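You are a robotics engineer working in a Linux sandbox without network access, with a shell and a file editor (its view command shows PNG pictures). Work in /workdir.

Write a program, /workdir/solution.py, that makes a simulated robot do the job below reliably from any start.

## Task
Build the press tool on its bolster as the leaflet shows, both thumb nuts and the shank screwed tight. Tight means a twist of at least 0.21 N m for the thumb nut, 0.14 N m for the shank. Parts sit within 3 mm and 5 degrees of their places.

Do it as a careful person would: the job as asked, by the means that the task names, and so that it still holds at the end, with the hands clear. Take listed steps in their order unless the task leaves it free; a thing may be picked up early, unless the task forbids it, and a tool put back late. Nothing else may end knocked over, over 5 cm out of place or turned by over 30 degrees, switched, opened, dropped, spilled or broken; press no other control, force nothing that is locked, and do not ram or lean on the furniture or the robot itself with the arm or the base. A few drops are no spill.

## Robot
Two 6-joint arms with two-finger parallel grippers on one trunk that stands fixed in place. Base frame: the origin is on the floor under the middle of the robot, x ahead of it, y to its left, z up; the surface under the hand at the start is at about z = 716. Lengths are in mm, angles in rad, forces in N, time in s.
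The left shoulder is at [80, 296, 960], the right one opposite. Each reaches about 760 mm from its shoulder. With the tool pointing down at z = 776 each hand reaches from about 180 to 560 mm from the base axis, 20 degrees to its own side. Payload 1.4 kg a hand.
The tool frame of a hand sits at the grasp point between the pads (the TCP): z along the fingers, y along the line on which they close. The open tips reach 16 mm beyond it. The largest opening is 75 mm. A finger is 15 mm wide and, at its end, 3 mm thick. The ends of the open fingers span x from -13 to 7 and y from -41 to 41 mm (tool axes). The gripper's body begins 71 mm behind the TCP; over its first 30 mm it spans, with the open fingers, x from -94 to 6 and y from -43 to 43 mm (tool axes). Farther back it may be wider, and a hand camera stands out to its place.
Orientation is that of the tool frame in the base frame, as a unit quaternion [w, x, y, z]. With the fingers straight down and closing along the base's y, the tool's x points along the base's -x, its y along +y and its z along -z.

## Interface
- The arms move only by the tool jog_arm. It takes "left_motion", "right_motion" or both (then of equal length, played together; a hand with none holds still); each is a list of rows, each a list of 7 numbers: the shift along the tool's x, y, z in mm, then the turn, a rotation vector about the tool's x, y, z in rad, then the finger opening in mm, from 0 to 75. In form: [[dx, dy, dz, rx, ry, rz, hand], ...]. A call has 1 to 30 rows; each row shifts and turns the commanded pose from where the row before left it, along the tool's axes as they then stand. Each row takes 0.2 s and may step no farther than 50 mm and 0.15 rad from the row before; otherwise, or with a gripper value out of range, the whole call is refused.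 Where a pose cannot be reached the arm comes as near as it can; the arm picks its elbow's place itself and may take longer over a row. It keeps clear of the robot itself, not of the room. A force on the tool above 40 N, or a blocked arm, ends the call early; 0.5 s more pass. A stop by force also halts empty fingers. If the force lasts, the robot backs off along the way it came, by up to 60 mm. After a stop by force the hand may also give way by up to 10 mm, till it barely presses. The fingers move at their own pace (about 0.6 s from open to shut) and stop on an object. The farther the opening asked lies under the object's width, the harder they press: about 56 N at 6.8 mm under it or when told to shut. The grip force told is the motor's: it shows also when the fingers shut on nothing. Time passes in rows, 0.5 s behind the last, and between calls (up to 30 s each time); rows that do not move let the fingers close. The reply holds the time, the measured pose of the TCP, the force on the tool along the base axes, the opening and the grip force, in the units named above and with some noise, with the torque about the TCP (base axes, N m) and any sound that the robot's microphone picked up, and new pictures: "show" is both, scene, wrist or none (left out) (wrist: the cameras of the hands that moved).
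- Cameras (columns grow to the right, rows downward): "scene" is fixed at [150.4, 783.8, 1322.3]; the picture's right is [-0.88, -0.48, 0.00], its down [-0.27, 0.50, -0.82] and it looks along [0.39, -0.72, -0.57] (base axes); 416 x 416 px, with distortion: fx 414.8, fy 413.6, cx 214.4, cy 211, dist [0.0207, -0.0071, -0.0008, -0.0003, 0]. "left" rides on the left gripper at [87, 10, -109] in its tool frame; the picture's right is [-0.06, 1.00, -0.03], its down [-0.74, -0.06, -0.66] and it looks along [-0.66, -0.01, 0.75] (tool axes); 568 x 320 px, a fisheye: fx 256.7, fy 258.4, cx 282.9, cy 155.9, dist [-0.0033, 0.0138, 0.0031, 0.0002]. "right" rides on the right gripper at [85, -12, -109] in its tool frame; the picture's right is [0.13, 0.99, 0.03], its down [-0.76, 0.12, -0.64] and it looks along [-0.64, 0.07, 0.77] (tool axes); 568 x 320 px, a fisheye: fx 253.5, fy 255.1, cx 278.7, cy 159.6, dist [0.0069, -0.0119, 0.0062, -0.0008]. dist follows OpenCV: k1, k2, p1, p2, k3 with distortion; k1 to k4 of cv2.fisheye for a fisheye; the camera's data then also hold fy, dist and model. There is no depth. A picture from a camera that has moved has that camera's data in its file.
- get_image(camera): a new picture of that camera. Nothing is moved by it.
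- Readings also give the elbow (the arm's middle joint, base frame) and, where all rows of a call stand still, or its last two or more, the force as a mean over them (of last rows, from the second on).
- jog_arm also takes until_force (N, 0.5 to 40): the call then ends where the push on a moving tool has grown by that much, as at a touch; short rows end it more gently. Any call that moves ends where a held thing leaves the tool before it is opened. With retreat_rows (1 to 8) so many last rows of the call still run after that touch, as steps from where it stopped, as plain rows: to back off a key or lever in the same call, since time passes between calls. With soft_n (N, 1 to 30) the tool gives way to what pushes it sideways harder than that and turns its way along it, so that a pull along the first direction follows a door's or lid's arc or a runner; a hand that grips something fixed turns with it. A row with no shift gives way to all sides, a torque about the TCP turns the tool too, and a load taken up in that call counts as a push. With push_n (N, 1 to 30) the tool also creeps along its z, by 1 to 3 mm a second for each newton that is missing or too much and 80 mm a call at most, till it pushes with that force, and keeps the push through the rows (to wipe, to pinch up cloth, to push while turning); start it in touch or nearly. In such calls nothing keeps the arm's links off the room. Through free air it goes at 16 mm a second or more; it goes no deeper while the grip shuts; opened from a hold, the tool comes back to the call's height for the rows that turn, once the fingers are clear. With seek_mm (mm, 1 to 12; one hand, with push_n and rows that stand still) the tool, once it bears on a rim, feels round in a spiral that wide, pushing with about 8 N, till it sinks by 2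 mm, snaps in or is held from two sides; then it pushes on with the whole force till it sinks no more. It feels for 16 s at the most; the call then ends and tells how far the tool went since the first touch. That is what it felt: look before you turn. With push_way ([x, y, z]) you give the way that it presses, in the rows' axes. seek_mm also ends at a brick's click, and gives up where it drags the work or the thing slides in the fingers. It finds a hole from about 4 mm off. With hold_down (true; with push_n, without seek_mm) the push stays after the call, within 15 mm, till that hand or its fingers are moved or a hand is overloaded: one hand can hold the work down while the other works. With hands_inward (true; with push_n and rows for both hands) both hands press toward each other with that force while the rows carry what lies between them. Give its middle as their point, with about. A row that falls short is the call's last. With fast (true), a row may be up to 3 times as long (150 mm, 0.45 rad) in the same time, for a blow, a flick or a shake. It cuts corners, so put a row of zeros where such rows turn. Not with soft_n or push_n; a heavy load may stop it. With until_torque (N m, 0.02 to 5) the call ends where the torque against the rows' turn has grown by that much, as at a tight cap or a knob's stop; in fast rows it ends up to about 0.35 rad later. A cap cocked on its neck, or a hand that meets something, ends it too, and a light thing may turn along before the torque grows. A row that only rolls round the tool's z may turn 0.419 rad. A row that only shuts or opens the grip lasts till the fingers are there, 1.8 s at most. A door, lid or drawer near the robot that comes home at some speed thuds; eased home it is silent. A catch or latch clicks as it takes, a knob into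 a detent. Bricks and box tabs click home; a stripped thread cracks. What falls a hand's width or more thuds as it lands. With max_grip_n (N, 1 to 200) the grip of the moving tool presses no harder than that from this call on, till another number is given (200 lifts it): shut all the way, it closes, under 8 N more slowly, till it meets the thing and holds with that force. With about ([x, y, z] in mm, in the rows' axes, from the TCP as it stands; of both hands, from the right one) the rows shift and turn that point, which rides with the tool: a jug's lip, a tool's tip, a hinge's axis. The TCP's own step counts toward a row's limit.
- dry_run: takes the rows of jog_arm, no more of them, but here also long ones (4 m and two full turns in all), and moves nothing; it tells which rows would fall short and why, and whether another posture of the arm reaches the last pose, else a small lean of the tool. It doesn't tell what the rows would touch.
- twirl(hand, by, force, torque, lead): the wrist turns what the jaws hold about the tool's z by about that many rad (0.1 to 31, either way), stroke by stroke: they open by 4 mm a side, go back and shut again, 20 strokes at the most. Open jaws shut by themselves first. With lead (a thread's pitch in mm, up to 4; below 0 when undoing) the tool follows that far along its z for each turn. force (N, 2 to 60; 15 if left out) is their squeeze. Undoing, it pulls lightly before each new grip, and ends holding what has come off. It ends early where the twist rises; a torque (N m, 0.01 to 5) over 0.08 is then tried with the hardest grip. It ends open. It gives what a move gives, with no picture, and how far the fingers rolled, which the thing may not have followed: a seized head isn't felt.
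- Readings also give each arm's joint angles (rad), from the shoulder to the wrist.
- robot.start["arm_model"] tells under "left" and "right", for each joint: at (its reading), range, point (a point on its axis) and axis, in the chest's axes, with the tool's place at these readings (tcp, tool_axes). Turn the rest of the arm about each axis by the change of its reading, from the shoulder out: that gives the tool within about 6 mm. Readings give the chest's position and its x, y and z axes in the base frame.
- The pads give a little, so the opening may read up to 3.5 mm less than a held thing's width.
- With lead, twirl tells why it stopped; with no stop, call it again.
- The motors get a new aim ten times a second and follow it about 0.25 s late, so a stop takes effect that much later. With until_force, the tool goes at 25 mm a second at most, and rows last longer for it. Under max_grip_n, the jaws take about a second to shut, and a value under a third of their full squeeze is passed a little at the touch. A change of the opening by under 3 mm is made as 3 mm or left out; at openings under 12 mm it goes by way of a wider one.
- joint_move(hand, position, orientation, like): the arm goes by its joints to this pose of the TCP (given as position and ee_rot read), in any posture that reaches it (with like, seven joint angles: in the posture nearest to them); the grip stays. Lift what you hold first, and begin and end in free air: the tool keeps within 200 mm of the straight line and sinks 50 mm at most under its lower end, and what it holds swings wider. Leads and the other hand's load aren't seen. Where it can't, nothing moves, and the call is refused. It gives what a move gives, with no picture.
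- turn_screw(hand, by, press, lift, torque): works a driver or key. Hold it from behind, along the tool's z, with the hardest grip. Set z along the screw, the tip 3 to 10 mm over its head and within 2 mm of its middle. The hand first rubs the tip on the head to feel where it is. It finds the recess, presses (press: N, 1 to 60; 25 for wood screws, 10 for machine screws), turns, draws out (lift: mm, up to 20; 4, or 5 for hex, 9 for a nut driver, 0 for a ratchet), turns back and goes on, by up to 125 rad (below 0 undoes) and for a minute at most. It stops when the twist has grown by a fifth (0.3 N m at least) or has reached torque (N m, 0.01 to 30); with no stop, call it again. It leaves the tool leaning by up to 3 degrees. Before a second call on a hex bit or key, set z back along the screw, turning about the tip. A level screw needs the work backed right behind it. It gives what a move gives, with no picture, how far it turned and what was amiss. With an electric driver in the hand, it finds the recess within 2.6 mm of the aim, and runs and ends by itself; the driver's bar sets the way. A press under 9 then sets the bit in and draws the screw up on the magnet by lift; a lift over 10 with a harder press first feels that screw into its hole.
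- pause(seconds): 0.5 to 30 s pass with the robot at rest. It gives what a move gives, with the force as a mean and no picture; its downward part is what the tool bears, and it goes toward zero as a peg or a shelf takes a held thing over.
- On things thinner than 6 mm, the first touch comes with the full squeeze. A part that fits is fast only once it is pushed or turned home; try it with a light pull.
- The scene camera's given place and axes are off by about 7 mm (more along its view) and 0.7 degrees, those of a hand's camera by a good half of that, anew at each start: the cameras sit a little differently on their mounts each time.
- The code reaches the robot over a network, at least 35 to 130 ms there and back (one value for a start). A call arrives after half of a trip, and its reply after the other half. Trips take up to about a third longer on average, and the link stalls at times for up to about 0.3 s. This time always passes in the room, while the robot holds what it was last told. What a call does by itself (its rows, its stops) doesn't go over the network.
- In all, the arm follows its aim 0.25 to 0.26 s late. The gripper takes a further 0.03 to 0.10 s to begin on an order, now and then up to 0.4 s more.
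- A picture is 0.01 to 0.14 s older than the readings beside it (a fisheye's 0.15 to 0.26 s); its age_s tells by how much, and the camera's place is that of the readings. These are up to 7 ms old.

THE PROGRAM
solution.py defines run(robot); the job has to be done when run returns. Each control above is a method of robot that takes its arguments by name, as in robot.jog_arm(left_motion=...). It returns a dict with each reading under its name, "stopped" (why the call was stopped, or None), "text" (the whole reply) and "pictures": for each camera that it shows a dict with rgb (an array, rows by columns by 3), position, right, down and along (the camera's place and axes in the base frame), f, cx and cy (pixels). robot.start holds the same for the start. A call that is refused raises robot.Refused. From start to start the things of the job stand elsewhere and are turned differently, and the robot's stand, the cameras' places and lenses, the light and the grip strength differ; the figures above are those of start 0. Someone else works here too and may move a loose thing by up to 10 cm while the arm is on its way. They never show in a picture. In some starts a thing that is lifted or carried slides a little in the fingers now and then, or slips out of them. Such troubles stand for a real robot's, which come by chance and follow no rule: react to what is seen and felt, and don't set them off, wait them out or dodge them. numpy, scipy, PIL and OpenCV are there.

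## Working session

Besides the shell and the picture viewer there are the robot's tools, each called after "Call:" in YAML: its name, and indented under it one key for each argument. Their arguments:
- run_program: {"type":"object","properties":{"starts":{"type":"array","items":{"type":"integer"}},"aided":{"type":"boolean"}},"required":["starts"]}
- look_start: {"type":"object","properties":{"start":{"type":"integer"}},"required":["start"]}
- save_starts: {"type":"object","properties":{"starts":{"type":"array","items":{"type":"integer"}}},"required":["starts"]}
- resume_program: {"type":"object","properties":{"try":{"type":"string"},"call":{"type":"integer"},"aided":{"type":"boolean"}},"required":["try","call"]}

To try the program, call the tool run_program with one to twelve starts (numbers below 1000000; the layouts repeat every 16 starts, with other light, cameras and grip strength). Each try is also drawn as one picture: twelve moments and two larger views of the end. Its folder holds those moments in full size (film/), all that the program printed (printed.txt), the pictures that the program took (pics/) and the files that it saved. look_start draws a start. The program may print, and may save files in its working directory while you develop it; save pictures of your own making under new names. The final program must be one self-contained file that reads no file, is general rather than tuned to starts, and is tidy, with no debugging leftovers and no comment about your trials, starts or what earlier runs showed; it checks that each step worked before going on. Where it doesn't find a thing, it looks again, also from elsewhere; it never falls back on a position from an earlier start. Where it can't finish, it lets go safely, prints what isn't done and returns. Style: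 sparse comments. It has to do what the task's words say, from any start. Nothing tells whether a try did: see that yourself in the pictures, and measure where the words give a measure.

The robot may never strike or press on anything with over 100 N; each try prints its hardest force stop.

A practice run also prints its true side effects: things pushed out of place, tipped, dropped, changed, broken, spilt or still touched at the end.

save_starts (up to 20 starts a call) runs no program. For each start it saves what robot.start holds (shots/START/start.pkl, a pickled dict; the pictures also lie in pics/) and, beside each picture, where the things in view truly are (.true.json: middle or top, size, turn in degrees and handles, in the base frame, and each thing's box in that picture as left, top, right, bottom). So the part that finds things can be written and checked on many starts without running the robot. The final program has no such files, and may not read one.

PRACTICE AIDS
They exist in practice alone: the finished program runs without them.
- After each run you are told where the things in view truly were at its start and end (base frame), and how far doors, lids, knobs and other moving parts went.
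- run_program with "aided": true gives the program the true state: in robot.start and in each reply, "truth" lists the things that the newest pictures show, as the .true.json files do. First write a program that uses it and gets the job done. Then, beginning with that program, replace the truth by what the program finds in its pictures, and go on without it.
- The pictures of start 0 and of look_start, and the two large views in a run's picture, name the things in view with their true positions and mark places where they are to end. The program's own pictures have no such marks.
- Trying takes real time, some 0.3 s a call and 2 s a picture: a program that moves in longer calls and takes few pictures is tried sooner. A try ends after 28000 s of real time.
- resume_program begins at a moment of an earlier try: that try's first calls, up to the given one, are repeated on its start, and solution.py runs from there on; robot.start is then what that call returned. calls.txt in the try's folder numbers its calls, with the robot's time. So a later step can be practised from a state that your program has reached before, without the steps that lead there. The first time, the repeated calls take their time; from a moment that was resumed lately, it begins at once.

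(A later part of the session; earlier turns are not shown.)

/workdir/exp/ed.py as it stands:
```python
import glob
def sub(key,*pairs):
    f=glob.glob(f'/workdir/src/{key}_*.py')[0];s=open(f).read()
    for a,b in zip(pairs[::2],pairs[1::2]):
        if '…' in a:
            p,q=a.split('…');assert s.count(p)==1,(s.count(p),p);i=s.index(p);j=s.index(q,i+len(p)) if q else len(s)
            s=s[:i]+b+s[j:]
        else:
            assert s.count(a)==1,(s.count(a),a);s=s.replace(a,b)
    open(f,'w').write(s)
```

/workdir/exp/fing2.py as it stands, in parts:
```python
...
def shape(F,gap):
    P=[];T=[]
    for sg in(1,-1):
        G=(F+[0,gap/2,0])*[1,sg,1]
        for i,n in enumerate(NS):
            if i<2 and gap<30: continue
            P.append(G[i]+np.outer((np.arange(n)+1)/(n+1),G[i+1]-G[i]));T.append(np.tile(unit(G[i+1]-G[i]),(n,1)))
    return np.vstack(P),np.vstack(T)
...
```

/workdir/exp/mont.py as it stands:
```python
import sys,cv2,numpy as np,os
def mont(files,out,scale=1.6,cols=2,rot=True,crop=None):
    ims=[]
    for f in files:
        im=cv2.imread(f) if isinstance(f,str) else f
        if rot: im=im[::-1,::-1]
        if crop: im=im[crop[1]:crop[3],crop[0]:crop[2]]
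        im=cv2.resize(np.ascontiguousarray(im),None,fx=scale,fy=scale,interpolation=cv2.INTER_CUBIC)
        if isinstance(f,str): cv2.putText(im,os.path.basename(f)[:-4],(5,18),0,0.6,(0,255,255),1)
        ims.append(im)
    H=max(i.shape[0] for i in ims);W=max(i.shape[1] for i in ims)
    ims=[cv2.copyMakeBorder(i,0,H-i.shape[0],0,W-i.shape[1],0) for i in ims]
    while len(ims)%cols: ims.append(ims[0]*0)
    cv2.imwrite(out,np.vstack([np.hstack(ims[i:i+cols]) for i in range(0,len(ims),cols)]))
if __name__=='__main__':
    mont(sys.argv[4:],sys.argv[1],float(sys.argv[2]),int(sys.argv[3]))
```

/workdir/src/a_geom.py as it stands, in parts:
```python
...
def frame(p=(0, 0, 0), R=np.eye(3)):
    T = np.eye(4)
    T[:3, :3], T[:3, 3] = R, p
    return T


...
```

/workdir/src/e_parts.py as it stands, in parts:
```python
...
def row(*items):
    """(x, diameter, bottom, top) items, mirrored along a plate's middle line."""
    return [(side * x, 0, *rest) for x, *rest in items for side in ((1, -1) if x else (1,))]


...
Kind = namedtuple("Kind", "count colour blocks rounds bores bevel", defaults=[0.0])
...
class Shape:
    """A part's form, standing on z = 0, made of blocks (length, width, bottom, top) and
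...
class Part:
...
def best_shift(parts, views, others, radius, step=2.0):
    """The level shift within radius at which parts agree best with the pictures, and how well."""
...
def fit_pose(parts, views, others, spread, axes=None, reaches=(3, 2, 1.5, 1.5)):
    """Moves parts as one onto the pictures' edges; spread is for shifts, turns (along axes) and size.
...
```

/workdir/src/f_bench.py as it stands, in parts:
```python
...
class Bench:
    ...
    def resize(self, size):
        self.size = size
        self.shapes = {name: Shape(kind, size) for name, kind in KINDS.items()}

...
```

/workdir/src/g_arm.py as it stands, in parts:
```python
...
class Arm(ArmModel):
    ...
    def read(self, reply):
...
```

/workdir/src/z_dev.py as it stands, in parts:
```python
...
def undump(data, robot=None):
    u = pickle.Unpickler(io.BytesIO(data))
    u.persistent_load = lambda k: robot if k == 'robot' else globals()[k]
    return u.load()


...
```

Call:
resume_program:
  try: "023_start9"
  call: 929
  aided: true

```text
start 9: the program ran to its end; ended at 2358 s after 642 calls; force stops 0; side effects: none; picture: runs/031_start9/film.png
truly, at the start (base frame, mm): guide pillar middle [488.0, 359.0, 771.0], turned -70.0 degrees; long dowel middle [524.0, 264.0, 751.0], turned -87.0 degrees; brass spacer middle [651.0, 324.0, 724.0], turned 97.0 degrees; pillar spring middle [342.0, 354.0, 740.0], turned 147.0 degrees; bronze guide bush middle [359.0, 435.0, 731.0], turned -35.0 degrees; guide pillar middle [506.0, 312.0, 771.0], turned 85.0 degrees; long dowel middle [541.0, 217.0, 751.0], turned -65.0 degrees; brass spacer middle [335.0, -114.0, 724.0], turned -9.0 degrees; pillar spring middle [719.0, 256.0, 740.0], turned 58.0 degrees; bronze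 guide bush middle [313.0, 451.0, 731.0], turned 50.0 degrees; die plate middle [326.0, -9.0, 726.0], turned -67.0 degrees; stripper plate middle [360.0, -368.0, 724.0], turned 91.0 degrees; punch plate middle [555.0, -341.0, 742.0], turned -105.0 degrees; thin punch middle [352.0, 165.0, 742.0], turned -26.0 degrees; thick punch middle [604.0, 438.0, 742.0], turned 134.0 degrees; thin punch middle [543.0, 23.0, 742.0], turned 144.0 degrees
truly, at the end (base frame, mm): guide pillar middle [464.0, 41.0, 771.0], turned -26.0 degrees; pillar spring middle [464.0, 41.0, 762.0], turned 35.0 degrees; bronze guide bush middle [452.0, -90.0, 795.0], turned -89.0 degrees; guide pillar middle [453.0, -90.0, 771.0], turned -114.0 degrees; pillar spring middle [453.0, -90.0, 762.0], turned -23.0 degrees; bronze guide bush middle [465.0, 41.0, 795.0], turned 88.0 degrees; die plate middle [459.0, -25.0, 747.0], turned -94.0 degrees; stripper plate middle [459.0, -25.0, 768.0], turned -95.0 degrees; punch plate middle [458.0, -25.0, 812.0], turned 84.0 degrees; thick punch middle [459.0, -25.0, 789.0], turned 57.0 degrees; head plate middle [458.0, -26.0, 818.0], turned -96.0 degrees; thumb nut middle [462.0, 12.0, 831.0], turned -124.0 degrees; thumb nut middle [454.0, -62.0, 831.0], turned 49.0 degrees; shank middle [458.0, -26.0, 840.0], turned 6.0 degrees; pin stand middle [489.0, 279.0, 731.0], turned -70.0 degrees
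```

```bash
cd /workdir; ./lg 031_start9 | grep -E "PLAN|GRIP|PECK|IDLE|TIGHT|SWEEP|SEEN|!!|TROUBLE|END|FAIL" | sed 's/\[([^]]*\], /(/; s/(\[[^]]*\], /(/g' | cut -c1-170 | tr -s ' '; cat exp/t38.out exp/t39.out
```

```text
[929 0] PLAN thumb nut [324.6 232.3 7.6]
[939 1478] GRIP thumb nut -1.17 [-1.2 0.1 -0.1]
[967 1511] PECK thumb nut 0 [0 0] [-0.3 -0.7 -5] [0.4 -0.3] -4.23
[974 1518] SEEN thumb nut 0.20 0.00 62.61 9.68 0.51 [0.1 -0.1 -0.2] 0.91
[974 1518] SWEEP 12 right 0.21
[979 1528] SEEN thumb nut 7.07 7.00 45.28 19.19 0.68 [-0.1 0 7.1] 0.80
[1016 1587] SEEN thumb nut 5.68 4.00 38.71 13.96 0.59 [0.1 0.2 4.2] 0.72
[1063 1657] SEEN thumb nut 2.78 2.00 40.32 6.65 0.60 [0 -0.3 1.9] 0.76
[1081 1687] SEEN thumb nut 1.08 -0.50 37.88 16.72 0.59 [-0.3 0 -0.3] 0.69
[1082 1690] PLAN thumb nut [322.1 289.2 7.6]
[1095 1712] GRIP thumb nut -0.67 [0.4 -0.4 0.6]
[1118 1740] PECK thumb nut 0 [0 0] [0.2 0 -5.2] [-0.1 0.1] -4.77
[1123 1743] SEEN thumb nut 0.00 -0.50 53.06 30.49 0.47 [-0.2 -0.2 -0.2] 0.79
[1123 1743] SWEEP 13 left 0.21
[1128 1752] SEEN thumb nut 7.08 6.50 38.79 13.33 0.57 [0.2 -0.2 6.6] 0.89
[1157 1799] SEEN thumb nut 5.36 4.00 35.43 9.86 0.52 [0 0.1 4.1] 0.71
[1178 1836] SEEN thumb nut 2.89 2.00 36.25 3.69 0.53 [-0.1 0.1 1.9] 0.76
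[1201 1875] SEEN thumb nut 0.73 -0.50 35.65 4.61 0.53 [0 0 -0.5] 0.71
[1202 1877] SWEEP 13 left 0.21
[1205 1880] SEEN thumb nut -0.46 -0.50 42.88 21.03 0.63 [0.2 -0.3 -0.4] 0.91
[1226 1903] IDLE [11 8 8 8 9 11 11 10 9 9 9 9]
[1235 1911] TIGHT thumb nut (-125.0, 0), (117.0, 0)] [10 25 30 42 46] 25.50 50.10
[1239 1916] SWEEP 12 right 0.21
[1244 1928] SEEN thumb nut -0.31 -0.50 44.55 27.63 0.68 [-0.3 0 -0.5] 0.67
[1261 1946] IDLE [9 9 9 10 10 9 9 10 10 10 9 13]
[1276 1960] TIGHT thumb nut (-125.0, 1), (48.0, 1)] [10 15 16 16 19 22 31 26 39 43] 25.80 49.80
[1280 1965] SWEEP 13 left 0.21
[1285 1977] SEEN thumb nut -0.36 -0.50 45.06 21.97 0.64 [0.2 -0.3 -0.3] 0.91
[1300 1992] IDLE [10 10 10 11 11 11 11 11 11 12 12 12]
[1307 1998] TIGHT thumb nut (-125.0, 0), (47.0, 0)] [18 42 48] 25.50 50.30
[1311 2003] PLAN shank [353.7 25.7 11.6]
[1326 2030] GRIP shank 0.23 [0.4 0.1 0.4]
[1338 2049] PLAN shank [377.8 -165.5 11.9]
[1341 2053] !! coarse 0.14 [-14 -10 0]
[1345 2060] GRIP shank -0.27 [-1.1 0.2 0]
[1363 2085] PECK shank 0 [0 0] [1.3 1.3 5.9] [1.5 1.3] 5.96
[1372 2096] PECK shank 1 [0 0] [1 1.9 5.7] [1.3 1.7] 6.02
[1380 2105] PECK shank 2 [0 0] [0.8 2.7 6.2] [0.8 2.1] 5.77
[1392 2119] PECK shank 3 [0 0] [1.2 1.5 5.4] [1.3 1] 5.74
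[1401 2130] PECK shank 4 [0 0] [1.1 2.2 5.7] [1.2 1.8] 5.68
[1414 2145] !! coarse 0.51 [2 0 0]
[1414 2145] !! again [-0.8 3 -12 -3.6 -8.8 -1.2]
[1416 2146] PECK shank 5 [0 0] [1.4 1.6 6] [1.7 1.1] 5.99
[1431 2165] PECK shank 6 [0 0] [1.7 1.1 6] [1.9 1.1] 6.15
[1437 2170] PECK shank 7 [0 0] [1.4 1.9 6.5] [1.5 1.8] 5.90
[1449 2185] PECK shank 8 [0 0] [2 1.3 5.9] [1.6 0.2] 5.84
[1461 2202] PECK shank 9 [0 0] [2 1 5.7] [2.2 1.7] -0.03
[1474 2216] PECK shank 10 [0 0] [-0.8 0.5 -4.7] [0 0.2] -4.66
[1479 2221] SEEN shank 0.00 -1.00 23.91 14.08 0.36 [-0.8 0.3 -0.6] 0.64
[1479 2221] SWEEP 12 right 0.21
[1484 2235] SEEN shank 5.17 5.00 31.97 14.74 0.52 [-0.1 -0.6 4.9] 0.67
[1511 2278] !! again [2.3 2.6 -3 0 0.9 7]
[1513 2280] SEEN shank 3.56 2.50 31.03 11.79 0.49 [0 -0.6 2.5] 0.66
[1534 2315] SEEN shank 1.13 0.50 23.19 6.26 0.42 [0.1 -0.6 0.2] 0.59
[1540 2324] SEEN shank -0.15 0.00 25.42 7.30 0.43 [0 -0.7 -0.3] 0.63
[1541 2326] SWEEP 12 right 0.21
[1544 2329] SEEN shank -0.25 0.00 28.40 11.84 0.53 [-0.5 -0.4 -0.1] 0.62
[1558 2342] IDLE [7 10 9 10 10 10 10 8 8 9 12 9]
[1565 2348] TIGHT shank (4.0, 0)] [25 45 60] 23.50 49.90
[1571 2358] END wall 2608.42
0 die:2.5/2.9 spa:3.2/3.4 spa:3.3/3.5 str:2.5/2.8 pil:1.9/2.2 spr:1.9/2.0 spr:1.4/1.7 bus:3.4/3.7 bus:2.8/3.1 pun:2.2/2.4 thi:2.3/2.5 hea:2.4/2.6 thu:2.2/2.4 thu:2.2/2.4
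1 die:2.3/2.5 spa:2.8/3.0 spa:2.8/3.1 str:2.6/2.8 pil:2.2/2.4 pil:1.2/1.6 bus:2.6/2.8 bus:2.1/2.4 pun:2.7/2.7 thi:2.2/2.2 hea:2.6/2.8 thu:2.6/2.7 thu:2.2/2.5
2 dow:0.9/1.1 die:1.9/2.2 spa:2.9/2.9 str:1.8/2.2 pil:5.3/5.3 spr:1.2/1.5 bus:2.1/2.3 bus:2.0/2.2 thi:2.1/2.1 thi:2.9/2.9 thu:2.0/2.4 thu:2.0/2.2 sha:2.9/2.9
3 dow:1.8/2.2 dow:1.9/2.1 die:2.7/3.0 spa:3.7/3.9 spa:3.0/3.2 str:2.6/2.9 pil:3.2/4.0 spr:1.8/2.2 bus:2.6/2.8 bus:2.4/2.6 pun:2.0/2.2 thi:0.8/1.1 hea:2.3/2.5 thu:2.0/2.1 thu:1.9/2.1 sha:0.9/1.2
4 dow:1.0/1.3 dow:1.8/2.2 die:3.2/3.4 spa:2.6/2.8 spa:2.7/3.1 str:3.2/3.4 pil:2.6/3.0 spr:1.4/1.7 bus:2.3/2.6 bus:2.2/2.5 pun:3.2/3.4 thi:0.9/1.2 hea:2.0/2.3 thu:2.2/2.5 thu:2.3/2.7 sha:0.7/1.0
5 die:3.0/3.4 spa:2.7/3.0 spa:2.9/2.9 str:3.0/3.4 pil:2.2/2.2 spr:1.8/2.1 bus:2.4/2.6 bus:2.0/2.4 pun:2.5/2.7 hea:2.6/2.8 thu:2.6/2.8 thu:2.6/2.8 sha:0.9/1.5
6 dow:1.7/2.0 die:2.2/2.4 spa:3.0/3.2 spa:2.2/2.5 str:1.9/2.2 pil:2.1/2.4 bus:2.0/2.2 bus:2.7/2.9 pun:1.6/1.9 thi:0.8/1.1 thi:2.4/2.8 hea:2.1/2.3 thu:2.1/2.4 thu:3.0/3.4
7 dow:1.4/1.8 die:2.1/2.3 spa:3.5/3.9 spa:3.5/3.9 str:2.4/2.6 pil:4.2/4.9 bus:2.2/2.4 bus:2.8/3.1 pun:2.1/2.8 thi:1.9/2.3 hea:2.3/2.5 thu:2.1/2.5 thu:2.3/2.3
8 dow:2.4/2.6 dow:2.7/2.8 die:2.5/2.5 spa:3.6/4.0 spa:3.6/4.0 str:2.5/2.5 pil:1.8/2.2 pil:4.5/6.4 spr:2.1/2.5 spr:3.1/3.3 bus:2.1/2.3 bus:3.7/3.8 pun:2.3/2.5 thi:1.0/1.4 thi:2.9/3.1 hea:1.7/2.0 thu:3.4/3.4 thu:2.1/2.3 sha:0.8/1.0
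9 dow:1.8/2.2 dow:1.8/2.2 die:2.3/2.5 spa:3.2/3.6 spa:2.4/2.6 str:2.2/2.5 pil:2.4/3.3 spr:1.0/1.3 spr:1.7/2.3 bus:1.9/2.0 bus:2.6/2.7 pun:2.0/2.6 hea:2.2/2.8 thu:2.4/2.6
10 dow:1.9/2.2 die:2.7/3.0 spa:3.7/4.1 spa:3.0/3.2 str:2.7/2.9 pil:0.9/1.3 spr:1.2/1.5 bus:2.8/3.0 bus:2.1/2.4 pun:2.6/3.0 thi:1.5/1.8 thi:0.9/1.2 hea:2.7/2.9 thu:2.2/2.2 thu:2.1/2.4 sha:0.7/1.0
11 dow:1.6/2.0 dow:1.4/1.8 die:1.9/2.2 spa:3.2/3.5 spa:3.6/3.9 str:2.0/2.2 pil:1.2/1.6 pil:3.5/3.9 spr:1.1/1.4 bus:2.0/2.4 bus:2.6/2.9 pun:1.5/1.8 thi:1.4/1.8 thi:1.4/1.7 hea:1.9/2.2 thu:2.0/2.2 thu:2.4/2.8 sha:1.2/1.8
12 dow:2.0/2.0 die:1.9/2.1 spa:2.7/2.9 spa:2.5/2.7 str:1.9/2.1 spr:2.1/2.2 bus:2.0/2.2 bus:2.8/2.8 thi:0.8/1.1 hea:1.9/2.1 thu:1.9/2.1 thu:1.9/2.1 sha:0.7/0.9
13 dow:2.0/2.2 die:2.3/2.5 spa:1.9/2.1 spa:3.3/3.3 str:2.6/2.7 pil:1.2/1.5 pil:3.8/4.4 spr:1.4/1.7 bus:1.6/2.0 bus:2.9/3.0 pun:2.4/2.5 thi:2.2/2.6 hea:2.5/2.6 thu:1.9/2.1 thu:2.0/2.2 sha:0.9/1.2
14 dow:1.8/2.2 die:2.7/3.1 spa:2.8/3.0 spa:3.6/4.2 str:2.0/2.2 pil:2.2/2.8 pil:3.0/3.4 bus:1.7/2.0 bus:2.4/2.6 pun:2.3/2.4 thi:2.3/2.3 thi:1.3/1.6 thi:1.3/1.7 hea:2.3/2.5 thu:2.3/2.7 thu:2.3/2.5
15 die:2.4/2.7 spa:2.7/3.1 spa:2.8/3.1 str:2.0/2.2 spr:1.8/2.0 bus:3.0/3.4 bus:2.0/2.2 pun:1.9/2.3 thi:1.3/1.9 hea:2.5/2.5 thu:3.2/3.6 thu:2.3/2.7
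0 22
1 22
2 25 spri:10 spac:4BAD0.46/0.42,d7,z-0
3 27 die :10 shan:10
4 22 bush:4BAD0.37/0.17,d2,z-1
5 25 die :10 spri:4BAD0.39/0.12,d14,z0
6 27 shan:10
7 22
8 25 thin:10
9 23 spri:4BAD0.79/0.61,d19,z-0
10 22
11 24 shan:10
12 23
13 25 shan:10
14 23
15 26 shan:10 thic:10
```

View /workdir/runs/031_start9/film.png

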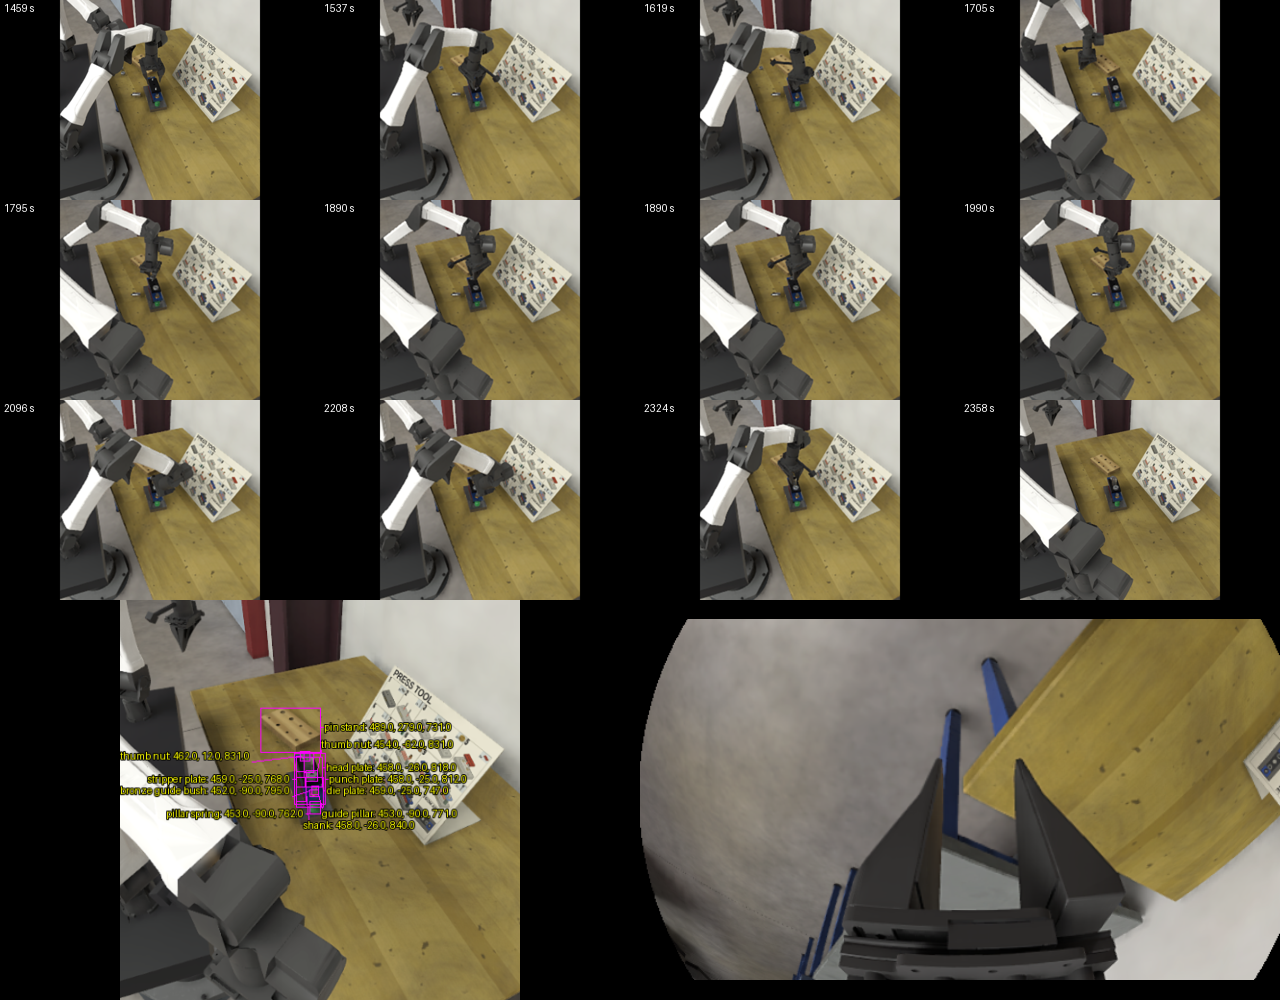

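```bash
cd /workdir && ./lg 031_start9 | awk -F'[[ ]' '$2>=1346 && $2<=1372 || $2>=1450 && $2<=1474' | grep -vE "align|look |base" | cut -c1-150 | head -70; ls runs/031_start9/film runs/031_start9/*sight* | tr '\n' ' ' | sed 's/runs.031_start9.//g'; cat exp/v3.py
```

```text
[1346 2060] track [0 0] 0 [-0.2 0 0 -0.2 0.6 0] 0.46
[1346 2060] way 4.29 [(array([398., -166., 12]), np.int64(1), -42, np.float64(0.0)), (array([447., -24., 101]), np.int64(1), -42, np.float64(2.29))]
[1347 2062] route 40.00 27.00
[1350 2069] lookout 55 1.54 0.96 [318.2 -28.6 164.4] [-184 113.2 78.9]
[1350 2069] route 0.00 23.62
[1355 2075] track [0 0] 0 [-0.6 0 0 0 -13 0] 0.44
[1355 2075] SIGHT [-0.5 -2.5 10.6] [-35 1.5 -8.3]
[1355 2075] reach 0 [2.3 3 -0.7] [2.2 -0.8 0.6] 3.06
[1356 2078] trim [-6 15 0 -25 -34 -15] left [4 2 -1 -3 -5 -2]
[1356 2078] reach 1 [-1.1 2.7 0.3] [0.5 -0.4 0.4] 1.64
[1357 2080] trim [5 0 0 -5 -3 -3] left [-3 1 0 9 -3 -6]
[1357 2080] reach 2 [-1.4 -1.6 -0.3] [0.3 0.2 0] 1.13
[1359 2080] track [0 -1] 0 [-0.2 0.1 1.2 0 2.4 0] 0.45
[1359 2080] SIGHT [4.2 1.1 10.3] [2.4 -16.1 -1.4]
[1359 2080] reach 0 [-2.5 -0.5 -0.9] [0.1 0.2 0] 5.10
[1360 2083] trim [0 0 0 12 0 -10] left [-1 1 0 2 -1 -2]
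[1360 2083] reach 1 [-0.2 0 -0.7] [0.2 0 -0.2] 0.56
[1363 2085] track [0 0] 0 [0.2 0.2 -0.1 0 -0.6 0] 0.47
[1363 2085] SIGHT [1.5 1.3 9.8] [7.4 -6.5 6.6]
[1363 2085] PECK shank 0 [0 0] [1.3 1.3 5.9] [1.5 1.3] 5.96
[1363 2085] reach 0 [0.1 -0.8 0] [-0.2 -0.4 -0.4] 0.72
[1365 2085] track [0 0] 0 [-0.1 0.1 0.1 -0.2 0.8 0] 0.46
[1365 2085] SIGHT [1.4 1.3 9.7] [10.8 -5 5.3]
[1365 2085] reach 0 [0.2 -0.8 -0.3] [-0.4 -0.4 -0.2] 1.67
[1366 2088] trim [0 0 0 0 5 -11] left [0 2 2 0 8 3]
[1366 2088] reach 1 [0.3 -0.7 -0.3] [-0.4 0.2 -0.5] 1.71
[1367 2090] trim [0 0 0 0 5 0] left [0 0 0 0 5 0]
[1367 2090] reach 2 [0.2 -0.7 -0.4] [-0.4 0.2 -0.5] 1.61
[1368 2092] trim [0 0 0 0 4 0] left [0 0 0 -1 4 0]
[1368 2092] reach 3 [0.2 -0.7 -0.5] [-0.4 0.2 -0.5] 1.62
[1369 2094] trim [0 0 0 0 5 0] left [0 0 0 0 4 -1]
[1369 2094] reach 4 [0.3 -0.8 -0.5] [-0.4 0.1 -0.5] 1.82
[1372 2096] track [0 0] 0 [0.3 0.2 0 -0.4 -7 0] 0.45
[1372 2096] SIGHT [1.3 1.7 9.9] [9.9 -12.6 17.1]
[1372 2096] PECK shank 1 [0 0] [1 1.9 5.7] [1.3 1.7] 6.02
[1372 2096] reach 0 [0.4 -1.2 0] [-0.3 0 -1.1] 1.34
[1450 2187] trim [0 0 0 -3 -4 12] left [0 4 1 -7 -3 0]
[1450 2187] reach 1 [0.3 0.8 0.3] [1.2 -0.7 -0.4] 1.49
[1451 2189] trim [-4 0 13 -25 -19 0] left [-2 0 9 0 -11 -1]
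[1451 2189] reach 2 [-3.3 -0.4 -0.5] [0.5 0.3 -0.3] 1.78
[1452 2191] trim [0 0 0 13 -4 -2] left [0 0 0 -6 -6 3]
[1452 2191] reach 3 [0.3 0.8 0.2] [0.8 -0.5 -0.5] 1.17
[1454 2191] track [0 0] 0 [-0.2 -0.3 0.1 -0.1 -10.9 0] 0.39
[1454 2191] SIGHT [1.3 -0.1 9.7] [-17.3 -5 8.2]
[1454 2191] reach 0 [0.2 0.6 -0.3] [1.2 -0.4 -0.3] 1.80
[1455 2194] trim [0 0 0 -4 -4 -4] left [0 0 0 -4 -4 1]
[1455 2194] reach 1 [0.3 0.6 -0.4] [1.1 -0.2 -0.4] 1.76
[1456 2196] trim [0 0 0 -4 -4 0] left [0 0 0 3 -5 0]
[1456 2196] reach 2 [-1.3 0.2 -0.4] [1.1 0.2 -0.4] 2.92
[1457 2198] trim [0 0 0 4 -5 0] left [0 0 0 2 -4 -1]
[1457 2198] reach 3 [-0.7 0.2 -0.4] [1.1 0 -0.3] 1.92
[1458 2200] trim [0 0 0 0 -4 -7] left [0 0 -1 0 -5 -1]
[1458 2200] reach 4 [-0.4 0.2 -0.2] [1.1 0.2 -0.5] 1.51
[1461 2202] track [-3 4] 0 [0.3 0 -0.3 -0.1 13 0] 0.67
[1461 2202] SIGHT [2.2 1.7 3.8] [0 -12 13.8]
[1461 2202] PECK shank 9 [0 0] [2 1 5.7] [2.2 1.7] -0.03
[1461 2202] reach 0 [-2.2 -1.7 6] [0.2 -0.1 -0.9] 3.46
[1463 2205] trim [-2 -15 0 14 0 9] left [-4 -7 3 2 -1 -1]
[1463 2205] reach 1 [0.4 -2.6 4.4] [0.6 -0.7 -0.7] 2.79
[1465 2208] trim [-7 -9 0 3 -6 0] left [-3 -5 0 3 -8 -1]
[1465 2208] reach 2 [-1.1 -0.4 3.4] [0.7 -0.5 -0.4] 2.03
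[1467 2210] trim [-2 -6 0 3 -8 0] left [-5 -1 0 11 -6 -4]
[1467 2210] reach 3 [-1.6 -2.8 0.6] [0.4 0.1 -0.4] 1.75
[1468 2212] trim [-7 0 0 12 -8 -8] left [-1 1 0 0 -3 -3]
[1468 2212] reach 4 [-0.6 0.3 -0.2] [0.3 -0.5 -0.2] 0.70
[1470 2212] track [-1 2] 0 [0.3 0 -0.7 -0.1 4.4 0] 0.68
[1470 2212] SIGHT [2.5 0.2 9.4] [5.4 -5.3 3.1]
[1470 2212] reach 0 [-1 0.2 0] [-0.1 -0.4 -0.1] 2.04
[1471 2214] trim [0 0 0 0 -4 -16] left [-1 0 0 0 -1 -3]
[1471 2214] reach 1 [-0.5 -0.2 -0.3] [-0.3 0.1 -0.4] 1.19
0949_sight.pkl 0957_sight.pkl 0967_sight.pkl 1105_sight.pkl 1109_sight.pkl 1118_sight.pkl 1355_sight.pkl 1359_sight.pkl 1363_sight.pkl 1365_sight.pkl 1372_sight.pkl 1375_sight.pkl 1380_sight.pkl 1387_sight.pkl 1392_sight.pkl 1394_sight.pkl 1401_sight.pkl 1405_sight.pkl 1416_sight.pkl 1423_sight.pkl 1431_sight.pkl 1433_sight.pkl 1437_sight.pkl 1440_sight.pkl 1449_sight.pkl 1454_sight.pkl 1461_sight.pkl 1470_sight.pkl 1474_sight.pkl  film: 00_1459s.png 01_1537s.png 02_1619s.png 03_1705s.png 04_1795s.png 05_1890s.png 06_1890s.png 07_1990s.png 08_2096s.png 09_2208s.png 10_2324s.png 11_2358s.png # usage: v3.py zoom cols files... : whole pictures with overlay
exec(open('/workdir/exp/off.py').read())
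k,n=float(sys.argv[1]),int(sys.argv[2]);ims=[]
for f in sys.argv[3:]:
    d=undump(open(f,'rb').read());shot,parts,part=d[:3]
    body=list(d[3].body) if len(d)>3 else []
    im=overlay(shot,[part]+[p for p in body if p is not part],k,cols=[(0,255,255)]+[(255,0,255)]*30)
    for u in shot.knots: cv2.circle(im,tuple(int(a) for a in (u+.5)*k),7,(0,255,0),1)
    ims.append(im[::-1,::-1])
ims+=[0*ims[0]]*(-len(ims)%n)
cv2.imwrite('/workdir/pics/v1.png',np.vstack([np.hstack(ims[i:i+n]) for i in range(0,len(ims),n)]))
```

```bash
cd /workdir && ./lg 031_start9 | awk -F'[[ ]' '$2>=1311 && $2<=1346' | grep -vE "trim|reach" | cut -c1-170; cat exp/v1.py; ls runs/031_start9/13[1-4]*pkl; UP=5 W=0 python exp/v1.py 90 300 runs/031_start9/13[1-4]*_{confirm,grip}.pkl runs/031_start9/{1355,1461}_sight.pkl
```

```text
[1311 2003] PLAN shank [353.7 25.7 11.6]
[1311 2003] way 8.19 [(array([329., 33., 12]), np.int64(1), -102, np.float64(0.58)), (array([401., -168., 12]), np.int64(1), -102, np.float64(0.18)), (array([401., -168.,
[1311 2003] route 0.00 27.00
[1313 2009] route 0.00 27.00
[1317 2018] look 11 [-0.3 0.1 -0.2 -0.9 0.1 0]
[1317 2018] align 1 [-0.9 -0.1 0.1 -0.1 0 8] 1.00
[1317 2018] confirm [2.1 1.4 -19.8] 0.46 0.31
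[1326 2030] GRIP shank 0.23 [0.4 0.1 0.4]
[1327 2030] look 8 [0.1 0.3 0 -0.2 0 0.4]
[1327 2030] align 1 [-0.6 -0.1 0.2 0 -0.1 4.5] 0.71
[1327 2030] track [0 0] 0 [0 0 0 0 -0.4 0] 0.45
[1327 2030] way 7.61 [(array([331., 35., 12]), np.int64(1), -102, np.float64(0.0)), (array([401., -168., 12]), np.int64(1), -102, np.float64(0.18)), (array([401., -168., 
[1328 2032] route 85.00 16.87
[1332 2041] look 6 [0.3 0.2 0.5 -0.5 -0.6 1.7]
[1332 2041] align 5 [-0.2 -0.2 -0.2 0.4 -0.4 1.3] 0.77
[1334 2044] lower 0.00 [3.4 1.5 0.7] [7.1 -15.9 4.2] [-4.5 -1.3 4.1]
[1335 2046] lower 4.00 [2.8 2.5 0.4] [4.5 -7.4 4.8] [-0.8 0.6 4.8]
[1338 2049] PLAN shank [377.8 -165.5 11.9]
[1338 2049] way 5.43 [(array([404., -166., 12]), np.int64(1), -42, np.float64(1.14)), (array([447., -24., 101]), np.int64(1), -42, np.float64(2.29))]
[1338 2049] route 40.00 23.09
[1341 2053] look 0 [0 0 0 0 0 0]
[1341 2053] align 5 [1.3 -0.3 0.4 0.6 -0.1 -0.8] 0.22
[1341 2053] !! coarse 0.14 [-14 -10 0]
[1341 2053] confirm [-6.1 -2.1 22.3] 0.44 0.39
[1345 2060] GRIP shank -0.27 [-1.1 0.2 0]
[1346 2060] look 0 [0 0 0 0 0 0]
[1346 2060] align 5 [-2.4 -0.7 -1.8 -3.8 -1.3 2.3] 0.73
[1346 2060] track [0 0] 0 [-0.2 0 0 -0.2 0.6 0] 0.46
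[1346 2060] way 4.29 [(array([398., -166., 12]), np.int64(1), -42, np.float64(0.0)), (array([447., -24., 101]), np.int64(1), -42, np.float64(2.29))]
# usage: v1.py mm size files... : raw + overlay of sight/grip/seen dumps (all shots)
exec(open('/workdir/exp/off.py').read())
mm,size=int(sys.argv[1]),int(sys.argv[2]);ims=[]
for f in sys.argv[3:]:
    d=undump(open(f,'rb').read());shots,parts,part=d[:3]
    body=list(d[3].body) if len(d)>3 else []
    ps=[part]+[p for p in body if p is not part]
    for shot in (shots if isinstance(shots,list) else [shots])[int(os.environ.get('W',0)):]:
        c=part.T[:3,3]+float(os.environ.get('UP',5))*Z;r=mm*256/norm(shot.eye-c)
        for q in ([],ps):
            ims.append(cv2.resize(overlay(shot,q,size/2/r,c,r,cols=[(0,255,255)]+[(255,0,255)]*30),(size,size))[::-1,::-1])
cv2.imwrite('/workdir/pics/v1.png',np.vstack([np.hstack(ims[0::2]),np.hstack(ims[1::2])]) if len(ims)>2 else np.hstack(ims))
runs/031_start9/1311_state_fit_shank.pkl
runs/031_start9/1317_confirm.pkl
runs/031_start9/1327_grip.pkl
runs/031_start9/1341_confirm.pkl
runs/031_start9/1346_grip.pkl
```

View /workdir/pics/v1.png

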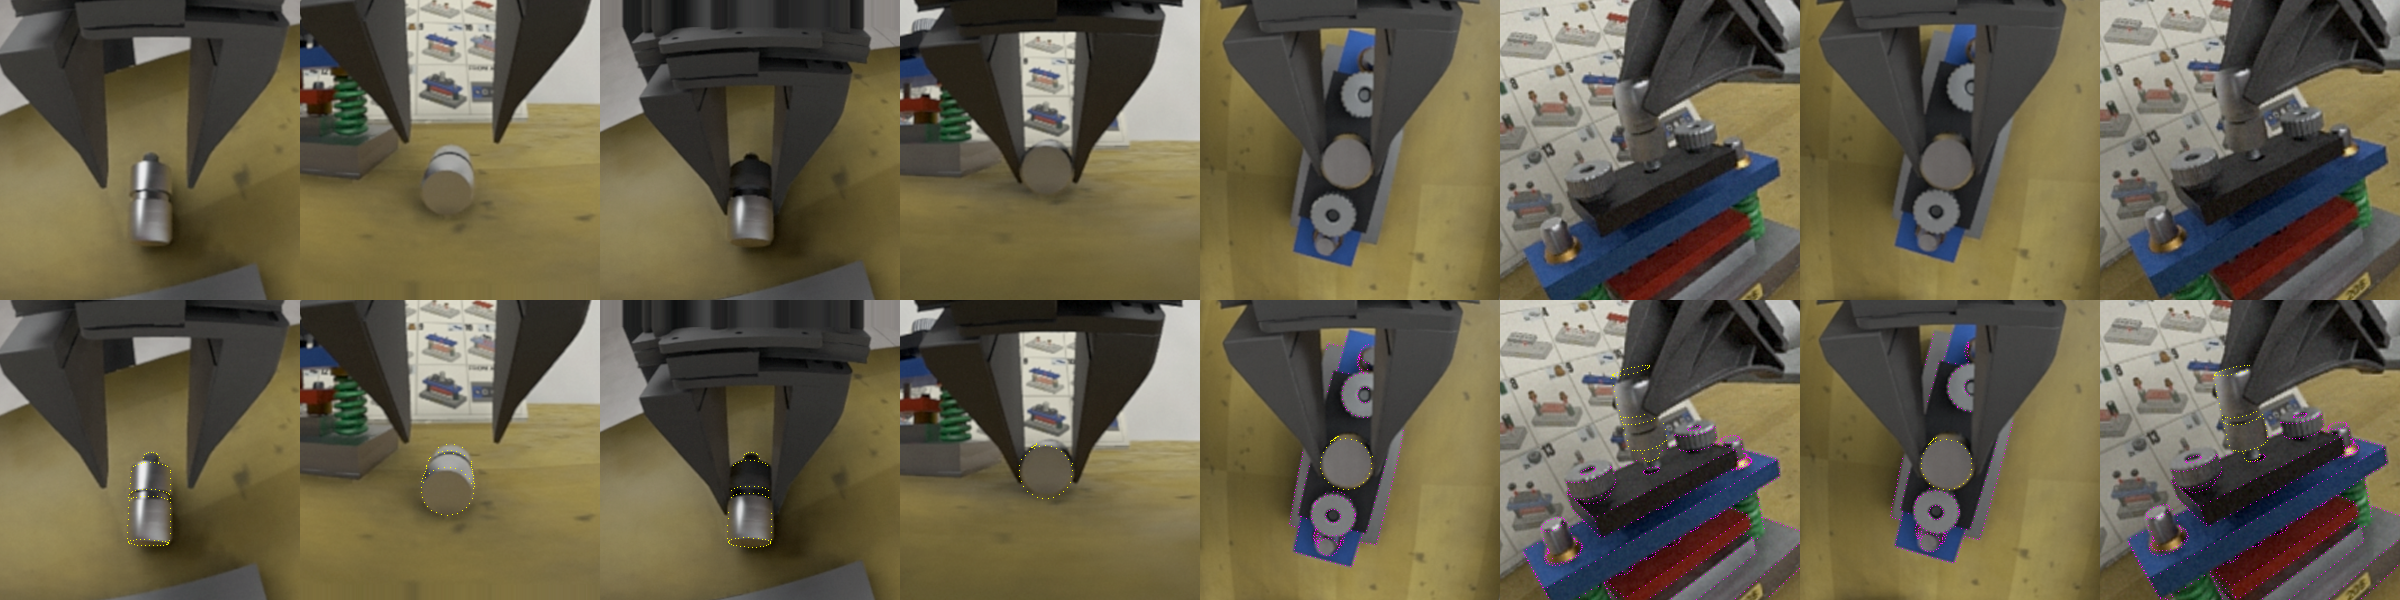

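```bash
cd /workdir && UP=27 W=1 python exp/v1.py 36 420 runs/031_start9/{1470,1474}_sight.pkl && cp pics/v1.png pics/a.png && UP=27 W=0 python exp/v1.py 36 420 runs/031_start9/{1484,1544}_seen.pkl && python -c "
import cv2,numpy as np
cv2.imwrite('pics/v1.png',np.hstack([cv2.imread('pics/a.png'),cv2.imread('pics/v1.png')]))"
```

```text
(no output)
```

View /workdir/pics/v1.png

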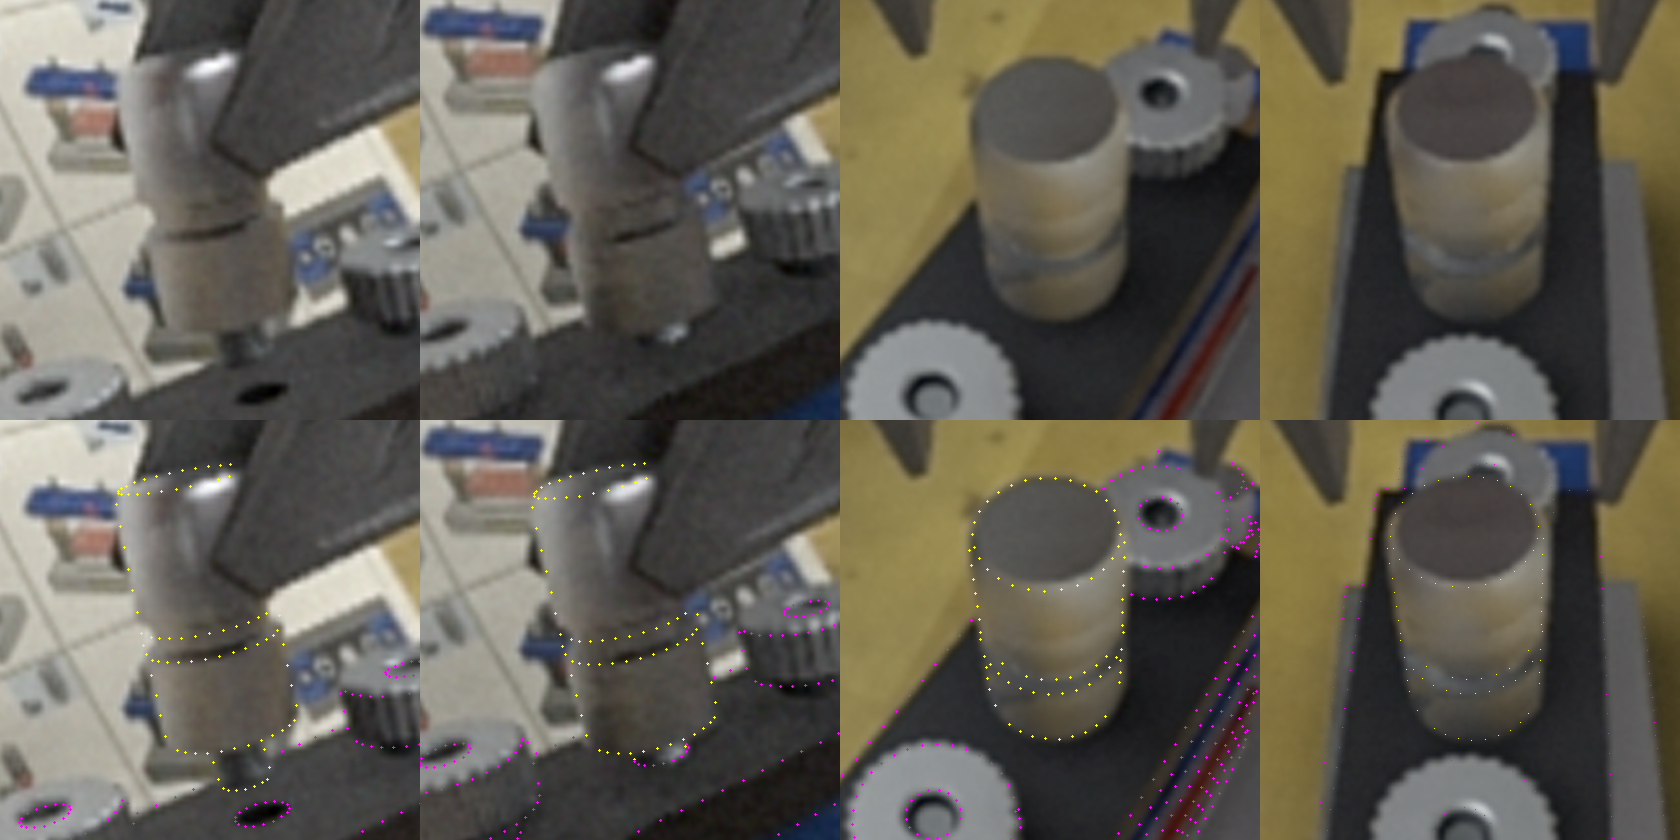

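```bash
cd /workdir/exp && cat > _e.py <<'E'
from ed import sub
sub('e','''        bevel, inset = kind.bevel, 0.5 if len(self.bores) == 1 else 1.0
        for x, y, diameter, bottom, top in self.rounds:
''','''        inset = 0.5 if len(self.bores) == 1 else 1.0
        for (x, y, diameter, bottom, top), bevel in zip(self.rounds, np.resize(kind.bevel, len(self.rounds))):
''')
E
python _e.py; cat > t40.py <<'E'
from off import *
D=[undump(open(f'../runs/031_start9/{n}.pkl','rb').read()) for n in '1317_confirm 1327_grip 1461_sight 1470_sight 1474_sight 1479_seen 1484_seen 1513_seen 1544_seen'.split()]
size=D[0][2].shape.rounds[0,2]/24
def merit(v):
    d,b,top,g0,g1,ring,stub=v
    sh=Shape(Kind(1,'grey',[],row((0,d,10,top),(0,d+ring,g0,g1),(0,stub,0,10)),[],(b,0,0.7)),size);m=[]
    for e in D:
        shots=e[0] if isinstance(e[0],list) else [e[0]];others=[p for p in e[1] if p is not e[2]]
        p=Part('shank',sh,e[2].T);s=fit_pose([p],shots,others,[1,1,.5,.01,.01,.01],frame(p.centre))[2]
        m.append((s,best_shift([p],shots,others,0)[0]))
    return np.array(m)
v=np.array([25,1.3,54,26,30,0,9.5]);best=merit(v).mean()
print(size,merit(v).T)
for step in (0.5,0.25):
  for k in range(7):
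    for sg in (1,-1):
        while True:
            w=v.copy();w[k]+=sg*step*(0.5 if k in(1,5) else 1);m=merit(w).mean()
            if m>best+0.001: v,best=w,m
            else: break
print(v,merit(v).T)
E
OMP_NUM_THREADS=1 python t40.py
```

```text
0.969789275917989 [[0.6  0.64 0.7  0.67 0.68 0.7  0.84 0.69 0.87]
 [0.28 0.43 0.36 0.31 0.36 0.42 0.56 0.49 0.61]]
[25.    1.55 54.25 26.   32.    0.    9.25] [[0.74 0.83 0.66 0.66 0.72 0.76 0.85 0.84 0.87]
 [0.36 0.54 0.36 0.33 0.4  0.43 0.56 0.52 0.63]]
```

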